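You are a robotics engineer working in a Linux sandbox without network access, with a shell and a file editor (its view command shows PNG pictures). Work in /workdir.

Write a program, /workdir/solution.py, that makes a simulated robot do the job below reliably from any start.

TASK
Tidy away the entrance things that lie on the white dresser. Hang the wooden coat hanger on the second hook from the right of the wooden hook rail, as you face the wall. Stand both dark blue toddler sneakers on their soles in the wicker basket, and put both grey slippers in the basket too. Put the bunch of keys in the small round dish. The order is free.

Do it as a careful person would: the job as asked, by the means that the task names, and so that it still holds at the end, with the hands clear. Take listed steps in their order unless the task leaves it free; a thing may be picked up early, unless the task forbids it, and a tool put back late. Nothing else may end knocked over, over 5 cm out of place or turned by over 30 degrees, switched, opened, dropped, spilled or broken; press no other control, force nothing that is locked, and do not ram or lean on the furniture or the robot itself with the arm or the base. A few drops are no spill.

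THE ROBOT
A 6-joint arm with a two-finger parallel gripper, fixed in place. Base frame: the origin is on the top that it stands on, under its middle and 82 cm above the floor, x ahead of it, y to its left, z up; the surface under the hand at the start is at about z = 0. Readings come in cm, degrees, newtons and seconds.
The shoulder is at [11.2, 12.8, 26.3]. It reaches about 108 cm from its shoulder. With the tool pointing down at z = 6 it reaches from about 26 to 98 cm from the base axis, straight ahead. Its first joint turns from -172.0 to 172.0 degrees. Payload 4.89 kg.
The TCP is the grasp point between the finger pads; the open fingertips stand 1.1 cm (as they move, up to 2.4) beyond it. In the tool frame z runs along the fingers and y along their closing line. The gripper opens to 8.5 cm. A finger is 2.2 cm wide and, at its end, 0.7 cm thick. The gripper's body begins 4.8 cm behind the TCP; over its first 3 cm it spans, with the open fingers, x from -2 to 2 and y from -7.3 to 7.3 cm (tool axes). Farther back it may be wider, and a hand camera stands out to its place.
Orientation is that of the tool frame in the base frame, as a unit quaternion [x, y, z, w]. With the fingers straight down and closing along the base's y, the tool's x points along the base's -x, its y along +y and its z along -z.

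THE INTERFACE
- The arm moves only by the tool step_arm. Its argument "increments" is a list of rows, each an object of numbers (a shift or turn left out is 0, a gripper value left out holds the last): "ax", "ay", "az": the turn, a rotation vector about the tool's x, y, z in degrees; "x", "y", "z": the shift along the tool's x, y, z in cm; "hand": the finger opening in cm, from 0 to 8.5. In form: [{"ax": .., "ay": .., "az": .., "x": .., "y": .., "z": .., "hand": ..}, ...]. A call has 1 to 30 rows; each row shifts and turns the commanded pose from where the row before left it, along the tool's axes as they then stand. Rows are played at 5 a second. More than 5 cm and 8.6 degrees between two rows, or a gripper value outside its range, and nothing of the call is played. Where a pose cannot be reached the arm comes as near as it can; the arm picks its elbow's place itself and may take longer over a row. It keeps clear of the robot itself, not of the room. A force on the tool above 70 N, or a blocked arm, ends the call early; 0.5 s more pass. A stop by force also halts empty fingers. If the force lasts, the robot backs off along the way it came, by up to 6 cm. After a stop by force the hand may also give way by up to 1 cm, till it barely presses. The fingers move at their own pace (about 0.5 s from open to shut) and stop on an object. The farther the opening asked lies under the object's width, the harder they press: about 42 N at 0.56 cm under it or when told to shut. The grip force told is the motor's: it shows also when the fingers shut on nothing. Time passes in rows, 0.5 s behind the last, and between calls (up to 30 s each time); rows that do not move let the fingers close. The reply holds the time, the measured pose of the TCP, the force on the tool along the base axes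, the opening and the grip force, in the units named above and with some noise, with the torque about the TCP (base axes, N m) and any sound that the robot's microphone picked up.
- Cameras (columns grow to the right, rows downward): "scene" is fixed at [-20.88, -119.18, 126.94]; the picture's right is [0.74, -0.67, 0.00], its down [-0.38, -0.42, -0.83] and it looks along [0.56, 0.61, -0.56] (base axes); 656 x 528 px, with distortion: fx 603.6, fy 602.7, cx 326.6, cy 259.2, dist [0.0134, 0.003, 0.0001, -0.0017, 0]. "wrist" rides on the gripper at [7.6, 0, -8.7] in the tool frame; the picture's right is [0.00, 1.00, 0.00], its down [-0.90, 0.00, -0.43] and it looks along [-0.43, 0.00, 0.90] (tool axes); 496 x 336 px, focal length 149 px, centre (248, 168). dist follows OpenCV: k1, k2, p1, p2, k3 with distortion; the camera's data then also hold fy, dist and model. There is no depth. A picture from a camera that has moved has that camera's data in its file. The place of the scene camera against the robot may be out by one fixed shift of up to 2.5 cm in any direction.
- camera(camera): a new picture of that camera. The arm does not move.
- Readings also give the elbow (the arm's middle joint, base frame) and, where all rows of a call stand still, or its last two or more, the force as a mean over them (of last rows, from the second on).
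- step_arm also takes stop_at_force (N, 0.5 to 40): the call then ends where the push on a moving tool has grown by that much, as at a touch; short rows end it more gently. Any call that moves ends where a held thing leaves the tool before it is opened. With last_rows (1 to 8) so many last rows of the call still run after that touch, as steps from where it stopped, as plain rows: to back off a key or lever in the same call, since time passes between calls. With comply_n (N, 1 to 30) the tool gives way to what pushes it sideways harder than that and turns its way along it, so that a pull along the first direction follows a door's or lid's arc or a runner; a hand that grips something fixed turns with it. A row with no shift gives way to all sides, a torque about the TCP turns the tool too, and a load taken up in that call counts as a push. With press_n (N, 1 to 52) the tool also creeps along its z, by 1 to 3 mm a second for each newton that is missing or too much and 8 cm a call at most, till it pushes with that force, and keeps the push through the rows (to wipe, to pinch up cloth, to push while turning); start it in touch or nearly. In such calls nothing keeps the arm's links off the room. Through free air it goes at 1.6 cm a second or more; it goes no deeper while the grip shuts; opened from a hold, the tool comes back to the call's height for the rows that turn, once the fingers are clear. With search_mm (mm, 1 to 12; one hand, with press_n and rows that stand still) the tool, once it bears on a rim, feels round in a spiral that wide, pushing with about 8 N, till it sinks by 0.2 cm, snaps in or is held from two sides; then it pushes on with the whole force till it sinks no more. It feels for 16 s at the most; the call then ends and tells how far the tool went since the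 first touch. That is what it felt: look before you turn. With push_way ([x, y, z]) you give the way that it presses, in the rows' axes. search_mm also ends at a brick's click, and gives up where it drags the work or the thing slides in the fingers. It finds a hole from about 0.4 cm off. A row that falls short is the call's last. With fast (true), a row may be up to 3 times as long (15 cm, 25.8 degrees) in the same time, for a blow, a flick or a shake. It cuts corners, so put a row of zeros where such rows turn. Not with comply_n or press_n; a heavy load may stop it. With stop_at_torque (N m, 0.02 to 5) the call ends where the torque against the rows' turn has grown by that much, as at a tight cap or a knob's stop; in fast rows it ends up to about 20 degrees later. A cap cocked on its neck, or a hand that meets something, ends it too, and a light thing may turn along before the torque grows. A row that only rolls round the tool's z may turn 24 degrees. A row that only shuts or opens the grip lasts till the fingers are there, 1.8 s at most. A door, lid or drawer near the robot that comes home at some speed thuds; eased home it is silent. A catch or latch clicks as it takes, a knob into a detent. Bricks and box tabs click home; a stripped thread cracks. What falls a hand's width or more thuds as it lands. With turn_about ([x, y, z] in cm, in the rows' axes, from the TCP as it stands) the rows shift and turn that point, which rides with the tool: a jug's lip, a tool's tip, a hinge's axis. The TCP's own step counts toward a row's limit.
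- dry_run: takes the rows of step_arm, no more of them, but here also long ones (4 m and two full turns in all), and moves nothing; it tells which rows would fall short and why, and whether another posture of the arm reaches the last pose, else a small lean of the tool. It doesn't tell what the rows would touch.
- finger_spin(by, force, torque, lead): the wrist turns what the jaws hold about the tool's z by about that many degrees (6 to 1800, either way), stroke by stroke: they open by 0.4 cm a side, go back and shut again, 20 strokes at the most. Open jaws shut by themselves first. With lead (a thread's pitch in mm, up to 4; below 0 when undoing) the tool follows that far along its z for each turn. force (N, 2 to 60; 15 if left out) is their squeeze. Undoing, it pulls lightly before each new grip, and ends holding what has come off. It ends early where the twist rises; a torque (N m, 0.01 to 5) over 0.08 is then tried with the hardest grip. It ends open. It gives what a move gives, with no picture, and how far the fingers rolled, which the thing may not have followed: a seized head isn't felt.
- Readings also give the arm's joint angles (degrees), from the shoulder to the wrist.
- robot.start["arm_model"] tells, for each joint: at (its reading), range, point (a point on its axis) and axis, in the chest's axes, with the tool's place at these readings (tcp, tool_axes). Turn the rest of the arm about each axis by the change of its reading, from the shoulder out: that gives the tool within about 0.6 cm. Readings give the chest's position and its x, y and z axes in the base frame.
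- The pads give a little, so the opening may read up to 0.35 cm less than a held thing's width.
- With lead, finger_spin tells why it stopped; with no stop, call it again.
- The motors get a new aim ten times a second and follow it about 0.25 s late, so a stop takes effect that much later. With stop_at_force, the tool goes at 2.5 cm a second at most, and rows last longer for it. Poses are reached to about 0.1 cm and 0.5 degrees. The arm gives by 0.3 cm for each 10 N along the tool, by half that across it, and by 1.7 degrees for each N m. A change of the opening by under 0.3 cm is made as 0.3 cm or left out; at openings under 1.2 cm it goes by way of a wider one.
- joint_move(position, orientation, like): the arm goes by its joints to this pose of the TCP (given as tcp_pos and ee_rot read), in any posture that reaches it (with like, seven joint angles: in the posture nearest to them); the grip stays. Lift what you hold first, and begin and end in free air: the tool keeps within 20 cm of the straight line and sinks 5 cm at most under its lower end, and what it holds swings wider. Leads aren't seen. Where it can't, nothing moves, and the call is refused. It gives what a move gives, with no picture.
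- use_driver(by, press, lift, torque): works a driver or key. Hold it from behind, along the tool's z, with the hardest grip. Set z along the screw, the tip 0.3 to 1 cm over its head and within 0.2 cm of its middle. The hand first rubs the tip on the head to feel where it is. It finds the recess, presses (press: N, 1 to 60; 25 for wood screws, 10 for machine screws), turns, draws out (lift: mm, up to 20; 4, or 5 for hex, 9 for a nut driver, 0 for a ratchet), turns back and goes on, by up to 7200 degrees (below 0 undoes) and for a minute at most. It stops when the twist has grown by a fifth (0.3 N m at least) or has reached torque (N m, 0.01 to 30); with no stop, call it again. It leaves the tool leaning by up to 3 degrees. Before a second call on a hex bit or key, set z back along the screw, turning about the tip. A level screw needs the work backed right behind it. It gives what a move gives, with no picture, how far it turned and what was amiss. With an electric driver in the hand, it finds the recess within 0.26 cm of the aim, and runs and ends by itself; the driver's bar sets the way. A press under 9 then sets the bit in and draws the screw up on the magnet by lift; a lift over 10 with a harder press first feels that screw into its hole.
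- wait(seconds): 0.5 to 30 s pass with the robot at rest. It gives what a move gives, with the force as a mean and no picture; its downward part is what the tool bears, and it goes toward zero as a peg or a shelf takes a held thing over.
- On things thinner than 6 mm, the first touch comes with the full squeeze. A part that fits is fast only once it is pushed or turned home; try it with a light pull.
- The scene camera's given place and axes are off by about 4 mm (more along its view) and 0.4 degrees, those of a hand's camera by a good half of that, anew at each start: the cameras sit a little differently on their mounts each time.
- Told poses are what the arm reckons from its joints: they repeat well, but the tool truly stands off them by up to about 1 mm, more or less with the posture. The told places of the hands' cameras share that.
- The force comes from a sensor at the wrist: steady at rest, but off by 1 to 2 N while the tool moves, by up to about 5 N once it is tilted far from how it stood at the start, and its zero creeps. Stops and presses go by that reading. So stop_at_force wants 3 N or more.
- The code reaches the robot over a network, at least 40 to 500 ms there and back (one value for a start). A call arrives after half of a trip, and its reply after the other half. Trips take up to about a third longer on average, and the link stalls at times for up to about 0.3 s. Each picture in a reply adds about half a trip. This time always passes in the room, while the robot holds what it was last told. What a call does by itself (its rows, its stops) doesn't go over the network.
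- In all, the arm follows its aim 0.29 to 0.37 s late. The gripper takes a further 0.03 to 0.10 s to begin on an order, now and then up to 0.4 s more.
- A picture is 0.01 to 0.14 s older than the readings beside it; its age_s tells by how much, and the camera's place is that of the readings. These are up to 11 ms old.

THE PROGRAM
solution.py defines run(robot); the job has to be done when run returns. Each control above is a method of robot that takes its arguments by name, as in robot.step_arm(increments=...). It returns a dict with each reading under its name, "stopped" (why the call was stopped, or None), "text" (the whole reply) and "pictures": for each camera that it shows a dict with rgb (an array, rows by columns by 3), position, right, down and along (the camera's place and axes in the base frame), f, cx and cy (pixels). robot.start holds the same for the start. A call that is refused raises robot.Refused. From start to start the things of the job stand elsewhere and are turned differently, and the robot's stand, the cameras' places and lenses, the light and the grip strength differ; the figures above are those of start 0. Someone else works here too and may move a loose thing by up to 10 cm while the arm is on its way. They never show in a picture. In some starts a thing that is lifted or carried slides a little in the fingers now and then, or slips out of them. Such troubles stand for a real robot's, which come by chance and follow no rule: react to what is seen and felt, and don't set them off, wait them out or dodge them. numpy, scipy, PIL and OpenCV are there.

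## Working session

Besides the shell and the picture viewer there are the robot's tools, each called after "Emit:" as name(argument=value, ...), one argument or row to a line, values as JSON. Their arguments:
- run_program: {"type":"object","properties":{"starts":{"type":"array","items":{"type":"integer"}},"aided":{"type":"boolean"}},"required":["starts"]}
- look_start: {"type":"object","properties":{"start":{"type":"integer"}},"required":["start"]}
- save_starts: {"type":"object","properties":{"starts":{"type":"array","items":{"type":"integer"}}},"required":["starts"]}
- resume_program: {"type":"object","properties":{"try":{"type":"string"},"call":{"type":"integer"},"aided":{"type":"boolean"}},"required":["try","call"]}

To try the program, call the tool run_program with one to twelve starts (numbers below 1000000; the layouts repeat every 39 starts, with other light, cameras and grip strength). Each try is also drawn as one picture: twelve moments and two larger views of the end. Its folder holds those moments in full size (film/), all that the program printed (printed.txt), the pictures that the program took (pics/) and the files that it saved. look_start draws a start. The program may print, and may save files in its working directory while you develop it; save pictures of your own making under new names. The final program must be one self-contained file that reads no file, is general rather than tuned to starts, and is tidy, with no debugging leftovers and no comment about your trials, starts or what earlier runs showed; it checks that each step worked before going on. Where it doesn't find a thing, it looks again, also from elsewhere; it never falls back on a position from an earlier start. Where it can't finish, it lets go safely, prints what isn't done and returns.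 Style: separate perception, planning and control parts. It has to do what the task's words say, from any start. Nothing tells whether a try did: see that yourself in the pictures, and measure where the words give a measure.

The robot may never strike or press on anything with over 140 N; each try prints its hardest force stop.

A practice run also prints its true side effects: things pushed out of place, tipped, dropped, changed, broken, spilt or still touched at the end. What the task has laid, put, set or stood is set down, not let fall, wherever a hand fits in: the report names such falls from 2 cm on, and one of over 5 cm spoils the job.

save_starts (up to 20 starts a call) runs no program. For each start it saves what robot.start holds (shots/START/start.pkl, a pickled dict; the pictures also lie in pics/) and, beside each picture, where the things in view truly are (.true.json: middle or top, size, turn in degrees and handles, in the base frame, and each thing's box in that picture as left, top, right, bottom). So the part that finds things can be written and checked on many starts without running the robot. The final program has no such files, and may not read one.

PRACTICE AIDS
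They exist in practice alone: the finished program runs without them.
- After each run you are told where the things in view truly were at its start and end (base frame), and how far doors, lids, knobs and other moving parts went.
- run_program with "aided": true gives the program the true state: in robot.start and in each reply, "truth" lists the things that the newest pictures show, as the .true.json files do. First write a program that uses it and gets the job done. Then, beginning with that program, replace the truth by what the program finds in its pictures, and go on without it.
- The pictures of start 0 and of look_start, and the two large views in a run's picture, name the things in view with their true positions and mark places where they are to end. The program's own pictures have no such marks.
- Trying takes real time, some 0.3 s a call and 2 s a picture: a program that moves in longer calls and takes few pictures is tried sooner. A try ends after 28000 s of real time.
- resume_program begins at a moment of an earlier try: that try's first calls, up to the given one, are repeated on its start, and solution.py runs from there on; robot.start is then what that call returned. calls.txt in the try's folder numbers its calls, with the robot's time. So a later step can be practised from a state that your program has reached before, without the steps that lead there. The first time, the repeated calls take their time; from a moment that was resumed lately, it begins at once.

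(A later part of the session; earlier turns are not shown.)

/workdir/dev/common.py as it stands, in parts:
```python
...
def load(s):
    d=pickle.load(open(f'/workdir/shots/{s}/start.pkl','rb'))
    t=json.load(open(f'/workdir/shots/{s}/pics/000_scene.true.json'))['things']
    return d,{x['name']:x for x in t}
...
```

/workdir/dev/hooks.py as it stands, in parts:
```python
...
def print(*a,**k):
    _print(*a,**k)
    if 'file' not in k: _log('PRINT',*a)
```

```bash
cd /workdir/dev; cat src/20_things.py src/35_scene.py; cat shim.py hooks.py x_dry.py
```

```text
# =============================================================================
# The things: each in its own frame, with the origin under its middle
# =============================================================================

@dataclass
class Solid:
    """A convex piece of a thing.  With facing, a patch seen from that side only."""
    colour: str
    corners: np.ndarray
    facing: tuple = None
    weight: float = 1.0
    outlined: bool = True                    # whether its edge stands out


@dataclass
class Wire:
    """A thin piece of a thing."""
    colour: str
    points: np.ndarray
    radius: float
    weight: float = 1.0
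    outlined = True
    facing = None


@dataclass(eq=False)
class Kind:
    """A kind of thing: its pieces for perception and its bulk for planning."""
    name: str
    pieces: list                             # later ones cover earlier ones
    balls: np.ndarray = None                 # rows of x, y, z, radius
    rests: tuple = (Pose(),)                 # the ways in which it can lie
    cell: float = 0.8                        # how finely it has to be searched for
    period: float = 360.0                    # the turn after which it looks the same
    convincing: float = 0.45                 # the score from which on a sighting counts
    soft_width: float = 0.0                  # a grip narrower than this squashes it

    @property
    def corners(self):
        return np.vstack([piece.corners for piece in self.pieces
                          if isinstance(piece, Solid) and piece.outlined])

    def squashed(self, axis, opening):
        """Its shape between fingers that close along an axis of its own frame."""
        if opening >= self.soft_width:
            return self
        middle = self.corners.mean(0)
        squash = (1 - opening / self.soft_width) * np.outer(axis, axis)
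        return replace(self, pieces=[
            replace(piece, corners=piece.corners - (piece.corners - middle) @ squash)
            for piece in self.pieces])


def ball_row(start, end, radius, count):
    return np.c_[np.linspace(start, end, count), np.full(count, radius)]


def mirrored(*points):
    """The points and their images on the other side of y = 0."""
    return np.vstack([points, np.multiply(points, (1, -1, 1))])


def block(xs, ys, zs):
    return np.array(list(itertools.product(xs, ys, zs)), float)


def slab(*outline, thickness=1.4):
    return np.array([[x, y, z] for z in (0, thickness) for x, y in outline], float)


def arc(centre, radius, start=0, end=360, count=25):
    return np.array([np.add(centre, radius * heading(a)) for a in np.linspace(start, end, count)])


def rounded(half_x, half_y, radius, z):
    """The outline of a level rectangle with round corners."""
    return np.vstack([arc((x * (half_x - radius), y * (half_y - radius), z), radius, a, a + 90, 5)
                      for x, y, a in ((1, 1, 0), (-1, 1, 90), (-1, -1, 180), (1, -1, 270))])


def shoe_rests(half_width, height):
    """A shoe on its sole, on either side, and upside down."""
    on_side = [Pose((0, 0, half_width), rot_x(96 * way) @ rot_z(5 * way)) @ Pose((0, 0, -height / 2))
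               for way in (1, -1)]
    return Pose(), *on_side, Pose((0, 0, height - 1), rot_x(180) @ rot_y(-15))


SNEAKER = Kind("sneaker", [
    Solid("navy", mirrored((-7.2, 0.5, 0.4), (-6.3, 1.9, 0), (-4.8, 2.1, 0), (-0.5, 2.1, 0),
                           (-7.2, 0.7, 2.9), (-6.0, 1.7, 2.8), (-4.0, 2.0, 3.0), (-0.7, 2.1, 3.4),
                           (-6.6, 0.5, 5.9), (-5.6, 1.3, 5.4), (-2.5, 1.8, 5.4), (-2.3, 0.9, 7.1),
                           (-0.1, 1.3, 5.2))),
    Solid("navy", mirrored((-1.2, 2.0, 0), (1.5, 2.7, 0), (3.2, 3.2, 0), (5.3, 2.9, 0.2),
                           (6.5, 2.0, 0.2), (7.3, 0.8, 0.4), (7.2, 0.8, 2.1), (6.5, 1.5, 2.5),
                           (4.5, 2.3, 2.5), (2.8, 2.8, 2.2), (4.6, 0.9, 3.3), (2.0, 1.2, 3.8),
                           (-0.8, 2.0, 3.5), (-1.2, 1.1, 5.7))),
    Solid("any", mirrored((-6.6, 0.5, 5.9), (-5.6, 1.3, 5.4), (-2.6, 1.5, 5.4), (-2.3, 0.9, 7.1),
                          (-0.8, 0.9, 5.7)), facing=(0, 0, 1), weight=0)],
    np.vstack([ball_row((-5.2, 0, 2.2), (-1.5, 0, 2.2), 2.2, 3),
               ball_row((-5.0, 0, 4.1), (-1.5, 0, 5.0), 2.0, 3),
               [[1.0, 0, 2.7, 2.7], [3.2, 1.3, 1.9, 1.9], [3.2, -1.3, 1.9, 1.9], [5.6, 0, 1.8, 1.8]]]),
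    shoe_rests(2.6, 7.2))

SLIPPER = Kind("slipper", [
    Solid("grey", mirrored((-7.5, 0.7, 0.4), (-6.7, 1.6, 0), (-5.3, 2.1, 0), (-1.1, 1.9, 0),
                           (-7.0, 0.6, 3.4), (-6.5, 1.6, 3.2), (-4.5, 2.1, 3.0), (-1.5, 1.9, 3.5),
                           (-0.3, 0.7, 4.3))),
    Solid("grey", mirrored((-1.0, 1.8, 0), (1.7, 2.6, 0), (3.8, 2.8, 0), (5.8, 2.4, 0.3),
                           (7.1, 1.6, 0.4), (7.7, 0.5, 0.4), (7.4, 0.6, 1.7), (6.4, 1.7, 2.1),
                           (3.9, 2.5, 2.1), (3.6, 0.8, 2.9), (-0.9, 1.8, 3.6), (-0.3, 0.8, 4.4))),
    Solid("dark", mirrored((-6.6, 0.6, 3.3), (-6.2, 1.2, 3.2), (-4.4, 1.6, 2.9), (-2.0, 1.45, 3.1),
                           (-1.0, 0.9, 4.1), (-0.1, 0.3, 4.4)), facing=(0, 0, 1), weight=2),
    Solid("dark", mirrored((-7.4, 0.6, 0), (-6.7, 1.6, 0), (1.7, 2.5, 0), (3.8, 2.7, 0),
                           (5.8, 2.3, 0), (7.5, 0.6, 0.2)), facing=(0, 0, -1))],
    np.vstack([ball_row((-5.6, 0, 2.0), (0.5, 0, 2.3), 2.05, 4),
               [[3.2, 1.2, 1.6, 1.6], [3.2, -1.2, 1.6, 1.6], [6.0, 0, 1.5, 1.5]]]),
    shoe_rests(2.3, 4.4), soft_width=4.3)

KEY_RING, KEY_RING_RADIUS = np.array([-2.2, 0.0, 0.0]), 1.3
KEY_LENGTH, KEY_FAN, KEYS_HEIGHT = 5.7, (-30, 0, 30), 0.7


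def key_bunch(heads):
    """Three keys that fan out from a ring: (colour, angle) of each head, the lowest first."""
    blades = [Wire("metal" if angle else "brass",
                   KEY_RING + np.outer((3.0, KEY_LENGTH), heading(angle)) + 0.35 * UP, 0.38)
              for angle in KEY_FAN]
    heads = [Solid(colour, Pose(KEY_RING, rot_z(angle)).world(
        rounded(1.15, 1.12, 0.4, 0.25 + 0.2 * level) + (1.75, 0, 0)), weight=float(colour != "any"))
        for level, (colour, angle) in enumerate(heads)]
    ring = Wire("metal", arc(KEY_RING + 0.3 * UP, KEY_RING_RADIUS, 80, 280, 9), 0.1, weight=0.4)
    around = Solid("white", arc((0, 0, 0), 6), weight=0.8, outlined=False)
    balls = np.array([[-2.4, 0, 0.4, 1.1], [-0.7, 1.1, 0.4, 1.2], [-0.7, -1.1, 0.4, 1.2],
                      [2.2, 2.5, 0.4, 0.7], [2.2, -2.5, 0.4, 0.7], [2.9, 0, 0.4, 0.7]])
    return Kind("keys", [around, ring, *blades, *heads], balls, cell=0.4, convincing=0.38)


KEYS = key_bunch([("blue", -30), ("any", 0), ("dark", 30)])
KEYS_OVERTURNED = key_bunch([("dark", -30), ("any", 0), ("blue", 30)])

DISH_RADIUS, DISH_HEIGHT = 5.5, 2.4
DISH_FLOOR_RADIUS, DISH_FLOOR = 3.0, 0.8
DISH = Kind("dish", [
    Solid("smooth", arc((0, 0, DISH_HEIGHT), DISH_RADIUS - 0.5), weight=0.4, outlined=False),
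    Wire("line", arc((0, 0, DISH_HEIGHT), DISH_RADIUS, count=37), 0.4)],
    np.vstack([np.c_[arc((0, 0, 1.9), DISH_RADIUS - 0.5, count=31), np.full(31, 0.6)],
               [0, 0, -3, 4]]), cell=0.5, period=1.0)

HANGER_LOOP, HANGER_LOOP_RADIUS = np.array([0.0, 8.7, 0.7]), 2.7      # its wire hook
HANGER_SLOPE, HANGER_THICKNESS = 31.5, 1.4
HANGER_OVERTURNED = Pose((0, 0, HANGER_THICKNESS), rot_y(180))
HANGER_ARM = slab((2.6, 2.6), (4.6, 1.5), (17.9, -7.3), (16.6, -9.7), (2.6, -1.85))
HANGER = Kind("hanger", [
    Wire("line", np.vstack([[0, 3.2, 0.7], [0, 5.0, 0.7],
                             arc(HANGER_LOOP, HANGER_LOOP_RADIUS, -55, 195, 12)]), 0.25),
    Wire("wood", np.array([[-16.1, -11.05, 0.7], [16.1, -11.05, 0.7]]), 0.48, weight=0.6),
    Solid("wood", HANGER_ARM), Solid("wood", HANGER_ARM * (-1, 1, 1)),
    Solid("wood", slab((0, 3.1), (3, 2.4), (3, -1.85), (-3, -1.85), (-3, 2.4)))],
    np.vstack([ball_row((-16.8, -8.3, 0.7), (-2, 0.8, 0.7), 1.5, 7),
               ball_row((16.8, -8.3, 0.7), (2, 0.8, 0.7), 1.5, 7),
               ball_row((-15.5, -11.1, 0.7), (15.5, -11.1, 0.7), 0.7, 11),
               np.c_[arc(HANGER_LOOP, HANGER_LOOP_RADIUS, -45, 180, 6), np.full(6, 0.4)]]),
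    (Pose(), HANGER_OVERTURNED), convincing=0.35)

BASKET_FLOOR, BASKET_HEIGHT, BASKET_FLARE = 0.8, 13.0, 5.0
BASKET_INSIDE = np.array([15.1, 9.6])        # half the size of its floor
BASKET_OUTSIDE = np.array([18.0, 12.0])      # half the size over its rim
BASKET = Kind("basket", [Solid("wicker", np.vstack([
    rounded(*BASKET_OUTSIDE - 1.8, 2.5, 0), rounded(*BASKET_OUTSIDE, 3.5, BASKET_HEIGHT - 0.6)]))],
    ball_row((-7, 0, 6), (7, 0, 6), 11, 3), cell=1.5, period=180.0, convincing=0.55)

CLUTTER_HEIGHT = 8.0                         # nothing else on the dresser is higher

# The rail's frame lies on the wall, under the rail's middle at the height of the
# dresser's top: x runs to the right and y into the wall.
HOOK_PLACES = 13.93 * np.arange(-2, 3)
HOOK_PRONG = np.array([[0, -8.45, 69.85], [0, -5.7, 66.7], [0, -4.7, 66.05], [0, -3.95, 65.85],
                       [0, -2.1, 66.2]])
HOOK_BELOW = np.array([[0, -6.05, 63.7], [0, -6.0, 62.5], [0, -5.2, 61.5], [0, -4.2, 61.3],
                       [0, -3.4, 61.65], [0, -2.1, 62.7]])
RAIL = Kind("rail", [
    Solid("wood", block((-34.3, 34.3), (-2.2, -0.5), (60.3, 69.75))),
    *[Solid("black", block((x - 0.8, x + 0.8), (-2.2,), (62.15, 66.7))) for x in HOOK_PLACES],
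    *[Wire("black", wire + (x, 0, 0), 0.38) for x in HOOK_PLACES
      for wire in (HOOK_PRONG, HOOK_BELOW)]],
    ball_row((-30, -3, 65), (30, -3, 65), 5, 9), convincing=0.38)
RAIL_FROM_BASKET = Pose((-6.9, 19.9, 0))     # where to begin looking for it


# ---- What is known of the room ----------------------------------------------

@dataclass(eq=False)
class Thing:
    """One of the things of the job."""
    kinds: tuple
    sighting: Sighting = None
    done: bool = False
    handled: bool = False                    # it has been let go, and may lie in any way
    attempts: int = 0

    @property
    def name(self):
        return self.kinds[0].name

    @property
    def pose(self):
        return self.sighting.pose

    def expect_at(self, pose):
        self.sighting = replace(self.sighting, pose=pose)


class Scene:
    """Where everything is, kept up to date from views."""

    def __init__(self):
        self.wall = None
        self.basket, self.dish = Thing((BASKET,)), Thing((DISH,))
        self.hanger, self.keys = Thing((HANGER,)), Thing((KEYS, KEYS_OVERTURNED))
        self.sneakers = [Thing((SNEAKER,)) for _ in range(2)]
        self.slippers = [Thing((SLIPPER,)) for _ in range(2)]
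        self.shoes = self.slippers + self.sneakers
        self.loose = [self.hanger, *self.sneakers, *self.slippers, self.dish, self.keys]
        self.clutter = np.zeros((0, 4))
        self.mirages = []                    # sightings that a closer look has refuted
        self.first_views, self.first_sightings = [], []

    @property
    def hook(self):
        return self.wall @ Pose((HOOK_PLACES[-2], 0, 0))

    @property
    def dresser(self):
        return Box(self.wall, (-45, -80, 0), (80, -2, 0))

    @property
    def basket_floor(self):
        return Box(self.basket.pose, (*-BASKET_INSIDE, BASKET_FLOOR), (*BASKET_INSIDE, BASKET_FLOOR))

    def sightings(self, *without):
        return [thing.sighting for thing in self.loose if thing.sighting and thing not in without]

    def in_basket(self, sighting):
        middle = self.basket.pose.local(sighting.middle)
        return bool((np.abs(middle[:2]) < BASKET_INSIDE).all() and middle[2] < BASKET_HEIGHT - 2)

    def is_stowed(self, shoe):
        return self.in_basket(shoe.sighting) and (shoe in self.slippers or shoe.pose.tilt < 20)

    def take_stock(self, views):
        """From views of the whole dresser, place all that is not known yet."""
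        self.follow_basket(views)
        for thing in self.loose:
            if thing.sighting is None:
                thing.sighting = self.best_sighting(thing, views, self.dresser)
        known = [self.basket.sighting, *self.sightings()]
        self.clutter = find_clutter(views, self.dresser, [sighting.balls for sighting in known])
        if not self.first_views:
            self.first_views, self.first_sightings = views, known

    def is_background(self, sighting):
        """Whether the first views show the same there, though nothing of the job lay there."""
        if any(sighting.overlaps(first) for first in self.first_sightings):
            return False
        return judge(sighting.kind, self.first_views, sighting.pose).score > 0.6 * sighting.score

    def is_credible(self, thing, sighting):
        if not thing.handled:
            return sighting.convincing()
        if self.in_basket(sighting):         # nothing in there could be mistaken for it
            return sighting.convincing(0.7)
        return sighting.convincing(0.9) and not self.is_background(sighting)

    def best_sighting(self, thing, views, area, guess=None):
        """The best credible sighting of a thing in an area, or None."""
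        found = []
        if guess:
            found.append(refine(guess.kind, views, guess.pose, level_freedom(guess.pose, 0.6, 3)))
        if thing.handled:
            for kind in thing.kinds:
                found += [s for s in search(kind, views, area, kind.rests) if not self.in_basket(s)]
                if area.distance(self.basket.pose.p) < BASKET_OUTSIDE[0]:
                    found += filter(self.in_basket, search(kind, views, self.basket_floor, kind.rests))
        else:
            found += search(thing.kinds[0], views, area, count=6 if guess else 12)
        taken = self.sightings(thing) + [s for s in self.mirages if s.kind in thing.kinds and not guess]
        return next(iter(distinct([s for s in found if self.is_credible(thing, s)], taken)), None)

    def follow(self, thing, views, reach=16):
        """Find a thing near where it was.  True if it is there."""
        found = self.best_sighting(thing, views, around(thing.pose.p, reach), thing.sighting)
        if found and thing.handled and thing in self.shoes:
            settled = refine(found.kind, views, found.pose, settling_freedom(found.pose), caution=0.02)
            found = settled if settled.score > found.score + 0.06 else found
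        thing.sighting = found or thing.sighting
        return found is not None

    def confirm(self, thing, view):
        """Whether a close view shows a thing in its place, which it also corrects."""
        before = thing.sighting
        now = refine(before.kind, [view], before.pose, level_freedom(before.pose, 0.4, 3))
        shift, turn = before.pose.gap(now.pose)
        there = now.score > 0.7 * now.kind.convincing and shift < 1.2 and turn < 10
        if there:
            thing.sighting = now
        return there

    def confirm_basket(self, view):
        """Whether a view from just above the basket shows it in its place."""
        pose = self.basket.pose
        return refine(BASKET, [view], pose, level_freedom(pose, 0.4, 1), caution=0.03).score > 0.42

    def follow_basket(self, views):
        """Keep up with the basket, and with what is in it, if it has been moved."""
        before = self.basket.pose
        found = [refine(BASKET, views, before, level_freedom(before, 0.7, 1.5))]
        if not found[0].convincing():
            found += search(BASKET, views, around(before.p, 14), count=4)
        now = max(found, key=lambda sighting: sighting.score * (sighting.seen > 0.6))
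        if not now.convincing(0.9) or now.seen < 0.6:
            return
        if abs(wrap(now.pose.yaw - before.yaw)) > 90:
            now.pose = now.pose @ Pose(R=rot_z(180))
        if apart(now.pose.p, before.p) > 2:
            for shoe in self.shoes:
                if shoe.done:
                    shoe.expect_at(now.pose @ before.inverse() @ shoe.pose)
        self.basket.sighting = now

    def keys_are_in_dish(self, views):
        dish = self.dish.pose.p
        return any(s.convincing() and apart(s.pose.p, dish) < DISH_FLOOR_RADIUS
                   for kind in self.keys.kinds
                   for s in search(kind, views, around(dish, 4, DISH_FLOOR + 0.2), count=4))


# ---------------- practice only ----------------
import pickle as _pickle, sys as _sys
_SHOTS=[]; _TRUTH={}; _TAG=['']; _LOG=open('log.txt','w'); _N=[0]
def _log(*a): print('[%d]'%_N[0],*a,file=_LOG); _LOG.flush()
def _where(k=2):
    fr=_sys._getframe(k); names=[]
    while fr is not None and len(names)<9:
        if fr.f_code.co_name[0] not in '_<' and fr.f_code.co_name not in('picture','view','run'): names.append(fr.f_code.co_name)
        fr=fr.f_back
    return '<'.join(names[:4])
class _Spy:
    def __init__(s,r): s.r=r; s.start=r.start; s.Refused=r.Refused; s.last=r.start; s._keep(r.start,'start')
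    def _keep(s,r,tag):
        if 'tcp_pos' in r: s.last=r
        for x in r.get('truth') or []: _TRUTH[x['name']]=x
        for cam,c in (r.get('pictures') or {}).items():
            l=s.last; c=dict(c); c['rgb']=cv2.imencode('.png',c['rgb'])[1]
            c.update(cam=cam,tag=tag,truth=r.get('truth'),tcp=l['tcp_pos'],quat=l['ee_rot'],width=l['gripper_width'],call=_N[0]); _SHOTS.append(c)
    def __getattr__(s,name):
        f=getattr(s.r,name)
        def g(**k):
            _N[0]+=1; r=f(**k); w=_where()
            s._keep(r,'%d %s'%(_N[0],_TAG[0] or w))
            if r.get('stopped'): _log('STOP',r['stopped'][:90],w,np.round(r['tcp_pos'],1),np.round(r['contact_force'],1),np.round(r['joint angles']).astype(int))
            for l in r['text'].split('\n'):
                if name!='dry_run' and ('sound' in l or 'heard' in l or 'short' in l): _log(l[:150],w)
            return r
        return g
_run=run
def run(robot):
    try: _run(_Spy(robot))
    finally: _pickle.dump(_SHOTS,open('shots.pkl','wb'))
import time as _time
_NAMES={'sneaker':['left toddler sneaker','right toddler sneaker'],'slipper':['left kids slipper','right kids slipper'],'keys':['bunch of keys'],'dish':['key dish'],'hanger':['wooden hanger'],'basket':['basket'],'rail':['fourth hook rail hook']}
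def _err(s):
    if s is None: return 'None'
    out='%s %.2f seen %.1f at %s yaw %.0f tilt %.0f'%(s.kind.name,s.score,s.seen,s.pose.p.round(1),s.pose.yaw,s.pose.tilt)
    T=[_TRUTH[n] for n in _NAMES[s.kind.name] if n in _TRUTH]
    if T:
        mid={'sneaker':(0,0,3.6),'slipper':(0,0,2.2),'keys':(0,0,.35),'hanger':(0,0,.7),'rail':(13.93,-5.5,66.8)}.get(s.kind.name,(0,0,.8)); m=s.pose.world(mid)
        x=min(T,key=lambda x:np.linalg.norm(np.array(x.get('centre',x.get('top')))-m)); e=m-x.get('centre',x.get('top'))
        out+=' | err %s %.0f ttilt %s'%(e.round(1),wrap(s.pose.yaw-x['yaw']) if s.kind.name!='dish' else 0,x.get('tilt'))
    return out
def _hook(name,fmt):
    f=globals()[name]
    def g(*a,**k):
        t=_time.process_time(); r=f(*a,**k); w=_where(); m=fmt(r,w,*a)
        if m: _log(name,m,'(%.1fs)'%(_time.process_time()-t),w)
        return r
    globals()[name]=g
def _tool(p):
    q=joints_for(p); return '%s q %s'%(p.p.round(1),None if q is None else q.round().astype(int))
_hook('refine',lambda r,w,*a: None if w.startswith(('search','scan')) else _err(r))
_hook('search',lambda r,w,*a: '; '.join([_err(s) for s in r[:1]]+['%.2f@%.0f,%.0f'%(s.score,*s.pose.p[:2]) for s in r[1:4]]))
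_hook('find_rail',lambda r,w,*a:_err(r))
_hook('find_clutter',lambda r,w,*a:(np.save('clutter%d.npy'%_N[0],r),len(r))[1])
for _n in ('plan_shoe_grasp','plan_shoe_drop','plan_hanger_grasp','plan_keys_pinch','plan_keys_slide','plan_keys_drop'):
    _hook(_n,lambda r,w,*a: None if 'room' in w else 'None' if r is None else _tool(r.tool)+' tilt %.0f open %s slide %s'%(180-r.tool.tilt,getattr(r,'opening',''),getattr(r,'slide','')))
_hook('plan_route',lambda r,w,*a:'None %s %s'%(a[0].round(),a[1].round()) if r is None else None)
_print=print
def print(*a,**k):
    _print(*a,**k)
    if 'file' not in k: _log('PRINT',*a)

def _tidy(self):
    import re
    arm=self.arm; rng=np.random.default_rng(3); out=[]; O=Obstacles()
    while len(out)<420:
        q=np.array([rng.uniform(-110,60),rng.uniform(-40,85),rng.uniform(15,160),rng.uniform(20,230),rng.choice([rng.uniform(12,165),rng.uniform(125,165)]),rng.uniform(-170,170)])
        Q=np.linspace(arm.joints,q,31)
        if tool_at(q).p[2]<3 or O.clearance(q,8.5)<-2 or min(O.clearance(x,8.5) for x in Q[:24:3])<0: continue
        P=[tool_at(x) for x in Q]; P[0]=arm.pose
        rows=[dict(zip(("x","y","z","ax","ay","az"),map(float,[*a.local(b.p),*a.turn_to(b)]))) for a,b in zip(P,P[1:])]
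        try: t=arm.robot.dry_run(increments=rows)['text']
        except arm.robot.Refused as e: continue
        out.append((Q,t))
    _pickle.dump(out,open('dry.pkl','wb'))
Tidier.tidy=_tidy
```

```bash
cd /workdir/dev; cat src/30_perception.py
```

```text
# =============================================================================
# Perception: fitting the shapes of the things to pictures of the wrist camera
# =============================================================================

def ramp(value, zero, one):
    return np.clip((value - zero) / (one - zero), 0, 1)


@dataclass
class Pixels:
    """What is known of each pixel of a picture."""
    light: np.ndarray            # 1 is as light as the dresser's top nearby
    red: np.ndarray              # the logs of red and of blue over green
    blue: np.ndarray

    def neutral(self, width, glow=0.0):
        """How colourless it is, leaving out a warm glow such as wicker casts."""
        warmth = np.clip((self.red - self.blue) / 2, 0, glow)
        return ramp(np.hypot(self.red - warmth, self.blue + warmth), 2 * width, width)

    def contrast(self):
        light = np.log(cv2.GaussianBlur(self.light, (0, 0), 0.6))
        return cv2.morphologyEx(light, cv2.MORPH_GRADIENT, np.ones((3, 3), np.uint8))

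    def lines(self):
        """The depth of thin dark lines, and the steepness of steps."""
        light = np.log(self.light)
        filled = cv2.morphologyEx(light, cv2.MORPH_CLOSE, np.ones((5, 5), np.uint8))
        steep = np.hypot(cv2.Sobel(filled, -1, 1, 0), cv2.Sobel(filled, -1, 0, 1)) / 8
        return cv2.GaussianBlur(filled - light + steep, (0, 0), 0.5)


COLOURS = {                      # how well a pixel suits each colour, from 0 to 1
    "any": lambda p: np.ones_like(p.light),
    "white": lambda p: ramp(p.light, 0.5, 0.85) * p.neutral(0.07),
    "smooth": lambda p: ramp(p.light, 0.5, 0.8) * p.neutral(0.07) * ramp(p.contrast(), 0.14, 0.05),
    "grey": lambda p: ramp(p.light, 0.3, 0.45) * ramp(p.light, 1.0, 0.78) * p.neutral(0.07, 0.05),
    "dark": lambda p: ramp(p.light, 0.55, 0.3) * p.neutral(0.13),
    "black": lambda p: ramp(p.light, 0.5, 0.25) * ramp(p.red, 0.28, 0.12),
    "clutter": lambda p: np.maximum(ramp(p.light, 0.4, 0.28), 1 - p.neutral(0.12))
    * (1 - COLOURS["wicker"](p)) * (1 - COLOURS["wood"](p)),
    "metal": lambda p: ramp(p.light, 0.95, 0.55),
    "line": lambda p: 1 - 0.02 / np.maximum(p.lines() + 0.005, 0.02),
    "navy": lambda p: (ramp(p.light, 0.72, 0.45) * ramp(p.blue, -0.05, 0.08)
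                       * ramp(p.red, -0.25, -0.1)),
    "blue": lambda p: ramp(p.blue - p.red, 0.05, 0.3) * ramp(p.blue, 0, 0.1),
    "brass": lambda p: ramp(p.red - p.blue, 0.05, 0.3),
    "wicker": lambda p: (ramp(p.blue, -0.1, -0.27) * ramp(p.red, 0.03, 0.13)
                         * ramp(p.red + p.blue, 0.25, 0.05)),
    "wood": lambda p: (ramp(p.red, 0.07, 0.2) * ramp(p.red, 0.9, 0.65) * ramp(p.blue, 0.02, -0.07)
                       * ramp(p.red + p.blue, -0.15, -0.03)),
}


class View:
    """A picture with its camera, freed of colour cast, and what the robot hides in it."""

    def __init__(self, picture, robot_balls):
        self.frame = Pose(picture["position"],
                          np.c_[picture["right"], picture["down"], picture["along"]])
        self.focal = float(picture["f"])
        self.centre = np.array([picture["cx"], picture["cy"]], float) - 0.5
        rgb = np.asarray(picture["rgb"], np.float32) + 8
        self.free = self._free_pixels(rgb.shape[:2], robot_balls)
        self.pixels = self._balanced(rgb)
        self._maps = {}

    def _free_pixels(self, shape, robot_balls):
        free = np.ones(shape, np.uint8)
        corners = unit(np.vstack([block((-1, 1), (-1, 1), (-1, 1)), np.eye(3), -np.eye(3)]))
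        for *middle, radius in robot_balls:
            local = self.frame.local(middle + 1.15 * radius * corners)
            if local[:, 2].min() > 0.3:
                pixels = self.project(self.frame.world(local)).clip(-5000, 5000)
                cv2.fillConvexPoly(free, cv2.convexHull(pixels.astype(np.int32)), 0)
        return cv2.erode(free, np.ones((3, 3), np.uint8)).astype(np.float32)

    def _balanced(self, rgb):
        light = rgb.mean(2)
        soft = cv2.GaussianBlur(rgb, (0, 0), 0.7)
        tint = np.log(soft[..., ::2] / soft[..., 1:2])
        bright = (self.free > 0) & (light > np.median(light[self.free > 0])) & (light < 250)
        cast = np.zeros(2, np.float32)
        for reach in (0.16, 0.1, 0.06, 0.04):
            near = bright & (np.abs(tint - cast).max(2) < reach)
            if near.sum() > 200:
                cast = np.median(tint[near], axis=0)
        plain = np.where(np.abs(tint - cast).max(2) < 0.08, soft.mean(2), 0) * self.free
        white = np.percentile(plain[plain > 0], 75) if plain.any() else light.max()
        nearby = cv2.morphologyEx(cv2.medianBlur(plain.astype(np.float32), 5), cv2.MORPH_CLOSE,
                                  np.ones((61, 61), np.uint8))
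        nearby = cv2.GaussianBlur(nearby.clip(0.7 * white, 1.25 * white), (0, 0), 8)
        return Pixels(light / nearby, tint[..., 0] - cast[0], tint[..., 1] - cast[1])

    def project(self, points):
        local = self.frame.local(points)
        return self.centre + self.focal * local[..., :2] / np.maximum(local[..., 2:], 0.05)

    def depth(self, points):
        return self.frame.local(points)[..., 2]

    def suits(self, colour):
        """Per pixel: how well it suits the colour, its lightness and warmth, and if it counts."""
        if colour not in self._maps:
            p = self.pixels
            layers = COLOURS[colour](p), np.log(p.light), (p.red - p.blue) / 2, self.free
            self._maps[colour] = np.dstack(layers).astype(np.float32)
        return self._maps[colour]

    def sample(self, colour, pixels):
        """The values of suits at a table of pixels, with lightness and warmth as a pair."""
        values = cv2.remap(self.suits(colour), pixels.astype(np.float32), None, cv2.INTER_LINEAR)
        return values[..., 0], values[..., 1:3], values[..., 3]


@dataclass
class Probes:
    """Points of a thing at which a view is asked whether it shows the thing there."""
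    colour: str
    points: np.ndarray           # in the thing's frame
    weights: np.ndarray
    outward: np.ndarray = None   # on an outline: the way out of it in the picture,
    inner: np.ndarray = None     # and how many pixels inward the middle lies
    thin: bool = False


class Outline:
    """The outline of a convex piece in a view."""

    def __init__(self, view, pose, corners):
        pixels = view.project(pose.world(corners)).clip(-3000, 3000)
        order = cv2.convexHull(pixels.astype(np.float32), returnPoints=False).ravel()
        self.corners, self.pixels = corners[order], pixels[order]
        self.sides = np.roll(self.pixels, -1, 0) - self.pixels
        self.outward = unit(self.sides[:, ::-1] * (1, -1))

    def inset(self, pixels):
        """How far inside it each pixel lies."""
        return ((self.pixels - pixels[:, None]) * self.outward).sum(2).min(1)

    def spread(self):
        """Points evenly along it, with the way out at each."""
        marks = np.r_[0, np.cumsum(np.linalg.norm(self.sides, axis=1) + 1e-9)]
        count = int(np.clip(marks[-1] / 3, 12, 70))
        at = np.interp((np.arange(count) + 0.5) / count * marks[-1], marks, range(len(marks)))
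        index, share = at.astype(int), (at % 1)[:, None]
        points = (1 - share) * self.corners[index] + share * np.roll(self.corners, -1, 0)[index]
        return points, self.outward[index]


def wire_probes(view, pose, wire):
    marks = np.r_[0, np.cumsum(np.linalg.norm(np.diff(wire.points, axis=0), axis=1))]
    count = int(np.clip(marks[-1] / 0.7, 4, 24))
    at = (np.arange(count) + 0.5) / count * marks[-1]
    points, ahead = (np.column_stack([np.interp(s, marks, axis) for axis in wire.points.T])
                     for s in (at, at + 0.05))
    eye = pose.local(view.frame.p)
    side = unit(np.cross(ahead - points, eye - points)) * wire.radius
    rims = np.vstack([points + side, points - side])
    across = view.project(pose.world(rims)) - view.project(pose.world(np.vstack([points] * 2)))
    return Probes(wire.colour, rims, np.full(2 * count, wire.weight * marks[-1] / count),
                  unit(across), np.linalg.norm(across, axis=1), thin=True)


def probes_of(kind, view, pose):
    """The probes along a thing's visible outlines and over its faces."""
    eye = pose.local(view.frame.p)
    shown = [piece for piece in kind.pieces if piece.facing is None
             or unit(eye - piece.corners.mean(0)) @ piece.facing > 0.2]
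    outlines = [Outline(view, pose, piece.corners) if isinstance(piece, Solid) else None
                for piece in shown]
    found = []
    for index, (piece, outline) in enumerate(zip(shown, outlines)):
        if outline is None:
            groups = [wire_probes(view, pose, piece)]
        else:
            points, outward = outline.spread()
            length = np.linalg.norm(np.roll(points, 1, 0) - points, axis=1) * piece.weight
            middle = points.mean(0)
            inner = ((view.project(pose.world(points)) - view.project(pose.world(middle)))
                     * outward).sum(1)
            face = middle + (points - middle) * np.resize((0.8, 0.3, 0.6), len(points))[:, None]
            groups = [Probes(piece.colour, points, length * piece.outlined, outward, inner),
                      Probes(piece.colour, face, length)]
        for probes in groups:
            pixels = view.project(pose.world(probes.points))
            for other, cover in enumerate(outlines):
                merges = shown[other].colour == piece.colour and probes.outward is not None
                hides = other > index and shown[other].colour != piece.colour
                if cover is not None and other != index and (merges or hides):
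                    ahead = pixels if probes.outward is None else pixels + probes.outward
                    probes.weights[cover.inset(ahead) > 0.3] = 0
            if probes.weights.any():
                found.append(probes)
    return found


def agreement(kind, views, pose, shifts, turns, slack):
    """How well the views show the thing, for poses near pose, and how much of it they see.

    The poses are given as shifts and turns in the thing's frame; slack (cm) is
    how far from an outline its two sides are compared.
    """
    sums = np.zeros((2, 2, len(shifts)))     # of outlines and faces: score and weight
    most_seen = 0.0
    for view in views:
        total = seen = 0.0
        nearness = min(1.0, 30 / np.linalg.norm(pose.world(kind.balls[:, :3]) - view.frame.p, axis=1).min())
        for probes in probes_of(kind, view, pose):
            points = pose.world(probes.points @ turns.transpose(0, 2, 1) + shifts[:, None])
            pixels, depth = view.project(points), view.depth(pose.world(probes.points))
            weights = probes.weights * (depth > 2) * nearness
            if probes.outward is None:
                score, _, free = view.sample(probes.colour, pixels)
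            else:
                reach = np.maximum(slack * view.focal / np.maximum(depth, 2), 1.0)[:, None]
                inward = probes.inner[:, None] if probes.thin else np.minimum(reach, probes.inner[:, None])
                suits, tone, free = view.sample(probes.colour, pixels - inward * probes.outward)
                beyond, tone_beyond, free_beyond = view.sample(
                    probes.colour, pixels + np.maximum(2 * reach - inward, reach) * probes.outward)
                step = np.linalg.norm(tone - tone_beyond, axis=-1)
                score = 0.5 * (suits - beyond) + 0.6 * suits * step / (step + 0.25)
                free = free * free_beyond
            sums[int(probes.outward is None)] += (score * free) @ weights, free @ weights
            total += weights.sum()
            seen += free.mean(0) @ weights
        most_seen = max(most_seen, seen / (total + 1e-9))
    outline, face = sums[:, 0] / (sums[:, 1] + 3)
    return 0.7 * outline + 0.3 * face, most_seen


@dataclass
class Sighting:
    """Where a thing seems to be, how well the pictures agree, and how much of it they show."""
    kind: Kind
    pose: Pose
    score: float
    seen: float

    @property
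    def balls(self):
        return placed(self.kind.balls, self.pose)

    @property
    def floor(self):
        """The height of its lowest point."""
        return float(self.pose.world(self.kind.corners)[:, 2].min())

    @property
    def middle(self):
        return self.balls[:, :3].mean(0)

    def convincing(self, strictness=1.0):
        return self.score > strictness * self.kind.convincing and self.seen > 0.4

    def overlaps(self, other):
        return ball_gap(self.balls, other.balls) < -1.0


def level_freedom(pose, shift, turn):
    """Shifts and turns, in a thing's frame, that slide it over a level surface."""
    x, y, z = pose.R
    return np.array([[*x * shift, 0, 0, 0], [*y * shift, 0, 0, 0], [0, 0, 0, *z * turn]])


def settling_freedom(pose):
    """How a thing may shift and tip as it is let go."""
    return np.vstack([level_freedom(pose, 0.6, 4), [*pose.R[2] * 0.3, 0, 0, 0],
                      [0, 0, 0, 10, 0, 0], [0, 0, 0, 0, 4, 0]])


def clearest(views, points, count=3):
    """The few views that show the points from nearest and most fully."""
    def worth(view):
        free = view.sample("any", view.project(points)[None])[2] * (view.depth(points) > 2)
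        return free.mean() ** 2 / np.linalg.norm(points.mean(0) - view.frame.p) ** 2

    return sorted(views, key=worth, reverse=True)[:count]


def judge(kind, views, pose, slack=0.0):
    """The sighting of a thing at just that pose."""
    views = clearest(views, pose.world(kind.balls[:, :3]))
    score, seen = agreement(kind, views, pose, np.zeros((1, 3)), np.eye(3)[None], slack)
    return Sighting(kind, pose, float(score[0]), seen)


def refine(kind, views, pose, freedom, rounds=8, caution=0.0):
    """Improve a pose along the rows of freedom (shift and turn), each a typical error.

    With caution, each such error that it departs by has to gain that much score.
    """
    views = clearest(views, pose.world(kind.balls[:, :3]))
    random = np.random.default_rng(0)
    count = 40 * len(freedom)
    spread, departure = np.eye(len(freedom)), np.zeros(len(freedom))
    for _ in range(rounds):
        draws = random.standard_normal((count, len(freedom))) @ spread
        draws[0] = 0
        steps = draws @ freedom
        turns = Rotation.from_rotvec(steps[:, 3:], degrees=True).as_matrix()
        slack = 0.6 * np.linalg.norm(steps[:, :3].std(0))
        scores, _ = agreement(kind, views, pose, steps[:, :3], turns, slack)
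        scores -= caution * np.hypot(0.5, departure + draws).sum(1)
        best = draws[np.argsort(-scores)[:count // 8]]
        departure += best.mean(0)
        step = best.mean(0) @ freedom
        pose = pose @ Pose(step[:3], Rotation.from_rotvec(step[3:], degrees=True).as_matrix())
        spread = np.linalg.cholesky(0.75 * np.cov(best.T) + 0.22 * spread.T @ spread).T
    return judge(kind, views, pose)


def seen_from_above(views, colour, points):
    """The mean of how well the views suit a colour at a table of points."""
    total, count = 0.0, 0.02
    for view in views:
        suits, _, free = view.sample(colour, view.project(points))
        weight = free * np.maximum(unit(view.frame.p - points)[..., 2], 0) ** 4
        weight = weight * (view.depth(points) > 2)
        total, count = total + suits * weight, count + weight
    return (total / count).astype(np.float32)


def footprints(kind, pose, cell):
    """Per colour of a thing: a piece of it, its height, and the mask from above."""
    shapes = [(piece, pose.world(piece.corners if isinstance(piece, Solid) else piece.points))
              for piece in kind.pieces
              if piece.facing is None or (pose.R @ piece.facing)[2] > 0.5]
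    half = int(max(np.abs(points[:, :2]).max() for _, points in shapes) / cell) + 4
    masks, looks = {}, {}
    for piece, points in shapes:
        mask = np.zeros((2 * half + 1,) * 2, np.uint8)
        cells = np.round(16 * (points[:, :2] / cell + half)).astype(np.int32)
        if isinstance(piece, Solid):
            cv2.fillConvexPoly(mask, cv2.convexHull(cells), 1, shift=4)
        else:
            cv2.polylines(mask, [cells], False, 1, shift=4)
        masks = {colour: other & ~mask for colour, other in masks.items()} | {
            piece.colour: masks.get(piece.colour, 0) | mask}
        looks[piece.colour] = piece, points[:, 2].mean()
    return [(*looks[colour], mask) for colour, mask in masks.items() if mask.any()]


def proposals(kind, views, area, rest, cell, count):
    """Rough poses at which a thing, resting in one way, may lie on the floor of an area."""
    grid = area.floor(cell)
    yaws = np.arange(0, kind.period, 12)
    layers, scores = {}, []
    for yaw in yaws:
        score = 0
        for piece, height, mask in footprints(kind, Pose(R=rot_z(yaw)) @ rest, cell):
            if piece.colour not in layers:
                layers[piece.colour] = seen_from_above(views, piece.colour, grid + height * UP)
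            ring = ndimage.binary_dilation(mask, iterations=3) & (mask == 0)
            kernel = piece.weight * (mask / mask.sum() - piece.outlined * ring / ring.sum())
            score = score + cv2.filter2D(layers[piece.colour], -1, kernel.astype(np.float32),
                                         borderType=cv2.BORDER_REPLICATE)
        scores.append(score)
    scores = np.array(scores)
    peaks = np.argwhere((scores == ndimage.maximum_filter(scores, (7, 5, 5), mode="wrap"))
                        & (scores > 0.05))
    peaks = peaks[np.argsort(-scores[tuple(peaks.T)])][:count]
    return [Pose(grid[row, column], area.frame.R @ rot_z(yaws[turn])) @ rest
            for turn, row, column in peaks]


def distinct(sightings, taken=()):
    """The sightings that run neither into a better one nor into what is taken."""
    kept = []
    for sighting in sorted(sightings, key=lambda s: -s.score):
        if not any(sighting.overlaps(other) for other in [*kept, *taken]):
            kept.append(sighting)
    return kept


def search(kind, views, area, rests=(Pose(),), count=8):
    """Sightings of a kind of thing on the floor of an area, the best first."""
    rough = [refine(kind, views, pose, level_freedom(pose, 1.3 * kind.cell, 8), rounds=3)
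             for rest in rests for pose in proposals(kind, views, area, rest, kind.cell, count)]
    rough.sort(key=lambda sighting: -sighting.score)
    return distinct([refine(kind, views, s.pose, level_freedom(s.pose, 0.6 * kind.cell, 4), rounds=5)
                     for s in rough[:count // 2 + len(rests)]])


def around(point, reach, height=0.0):
    """The square area about a point."""
    return Box(Pose((point[0], point[1], 0)), (-reach, -reach, height), (reach, reach, height))


def refine_held(kind, view, tool, hold):
    """The pose of a held thing, which can slide along the pads and pivot between them."""
    axes, grip = hold.R, hold.local((0, 0, 0))           # the tool's, in the thing's frame
    shifts = [[*axis * size, 0, 0, 0] for axis, size in zip(axes, (0.5, 0.15, 0.4))]
    turns = [[*np.cross(grip, np.radians(axis * size)), *axis * size]
             for axis, size in zip(axes, (2.0, 5.0, 1.5))]
    caution = 0.0 if kind is HANGER else 0.03            # the hanger sags, a shoe mostly stays
    return refine(kind, [view], tool @ hold, np.array(shifts + turns), 14, caution)


def find_hanging(views, hook):
    """The hanger if it hangs on the hook, else None."""
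    freedom = np.diag([0.6, 0.6, 0.6, 3, 6, 3])
    found = [refine(HANGER, views, hanger_at(hook, overturned, 0, -4.2, 63.7, 0), freedom, rounds=12)
             for overturned in (False, True)]
    best = max(found, key=lambda sighting: sighting.score)
    x, y, z = hook.local(best.pose.world(HANGER_LOOP))
    return best if best.convincing() and abs(x) < 2 and -7.5 < y and abs(z - 64) < 2 else None


def find_rail(views, wall):
    """The best sighting of the rail on a wall that is roughly known."""
    starts = [wall @ Pose((x, y, 0)) for x in np.arange(-27.5, 28, 5.5) for y in (-5, 0, 5)]
    starts.sort(key=lambda pose: -judge(RAIL, views, pose, slack=3).score)
    return max((refine(RAIL, views, pose, level_freedom(pose, 2.5, 2)) for pose in starts[:3]),
               key=lambda sighting: sighting.score)


def find_clutter(views, area, known):
    """Balls that fill what stands in an area besides the known things."""
    cell, heights = 1.6, np.arange(0.8, CLUTTER_HEIGHT - 1, 1.6)
    grid = area.floor(cell)
    top = np.zeros(grid.shape[:2])
    for below, height in zip([0, *heights], heights):
        points = grid + height * UP
        shown = empty = 0
        for view in views:
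            suits, _, free = view.sample("clutter", view.project(points))
            counts = (free > 0.99) & (view.depth(points) > 2)
            shown, empty = shown + counts, empty + counts * (1 - suits)
        top[(shown >= 2) & (empty < 0.28 * shown) & (top == below)] = height
    top[~ndimage.binary_opening(top > 0, np.ones((2, 2)))] = 0
    balls = np.c_[(grid + top[..., None] * UP)[top > 0], np.full((top > 0).sum(), 0.9)]
    for thing in known:
        spans = np.linalg.norm(balls[:, None, :2] - thing[:, :2], axis=-1) - thing[:, 3]
        balls = balls[spans.min(1) > 2.0]
    return balls
```

```bash
cd /workdir/dev; cat > t20.py <<'EOF'
import pickle,re,collections
from sol import *
D=pickle.load(open('../runs/016_start8/dry.pkl','rb'))
print(len(D))
c=collections.Counter(re.sub(r'[-\d.]+','#',t)[:200] for Q,t in D)
for k,v in c.most_common(12): print(v,repr(k))
for Q,t in D:
    if 'body' in t: print(t); break
EOF
python3 t20.py
```

```text
420
359 'every row is in reach'
10 "would fall short: row #, # (row #: the arm would meet the robot's body; short by # cm and # degrees; no clear posture reaches the last pose from here; it does with the tool turned by [#, #, #] degrees"
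7 "would fall short: row #, #, #, #, # (row #: the arm would meet the robot's body; short by # cm and # degrees; no clear posture reaches the last pose from here; it does with the tool turned by [#, #, #"
6 "would fall short: row #, #, # (row #: the arm would meet the robot's body; short by # cm and # degrees; no clear posture reaches the last pose from here; it does with the tool turned by [#, #, #] degr"
6 "would fall short: row #, #, #, #, #, # (row #: the arm would meet the robot's body; short by # cm and # degrees; no clear posture reaches the last pose from here; it does with the tool turned by [#, #"
6 "would fall short: row # (row #: the arm would meet the robot's body; short by # cm and # degrees; no clear posture reaches the last pose from here; it does with the tool turned by [#, #, #] degrees ab"
5 "would fall short: row #, #, #, #, #, #, # (row #: the arm would meet the robot's body; short by # cm and # degrees; no clear posture reaches the last pose from here; it does with the tool turned by [#"
3 "would fall short: row # (row #: the arm would meet the robot's body; short by # cm and # degrees; no clear posture reaches the last pose from here)"
2 "would fall short: row #, #, #, #, # (row #: the arm would meet the robot's body; short by # cm and # degrees; another posture of the arm reaches the last pose)"
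2 "would fall short: row #, #, #, # (row #: the arm would meet the robot's body; short by # cm and # degrees; no clear posture reaches the last pose from here; it does with the tool turned by [#, #, #] d"
2 "would fall short: row # (row #: the arm would meet the robot's body; short by # cm and # degrees; another posture of the arm reaches the last pose)"
2 "would fall short: row #, #, #, #, #, #, # (row #: the arm would meet the robot's body; short by # cm and # degrees; another posture of the arm reaches the last pose)"
would fall short: row 29, 30 (row 29: the arm would meet the robot's body; short by 2.0 cm and 4.0 degrees; no clear posture reaches the last pose from here; it does with the tool turned by [-1.0, -6.0, 14.0] degrees about the base axes)
```

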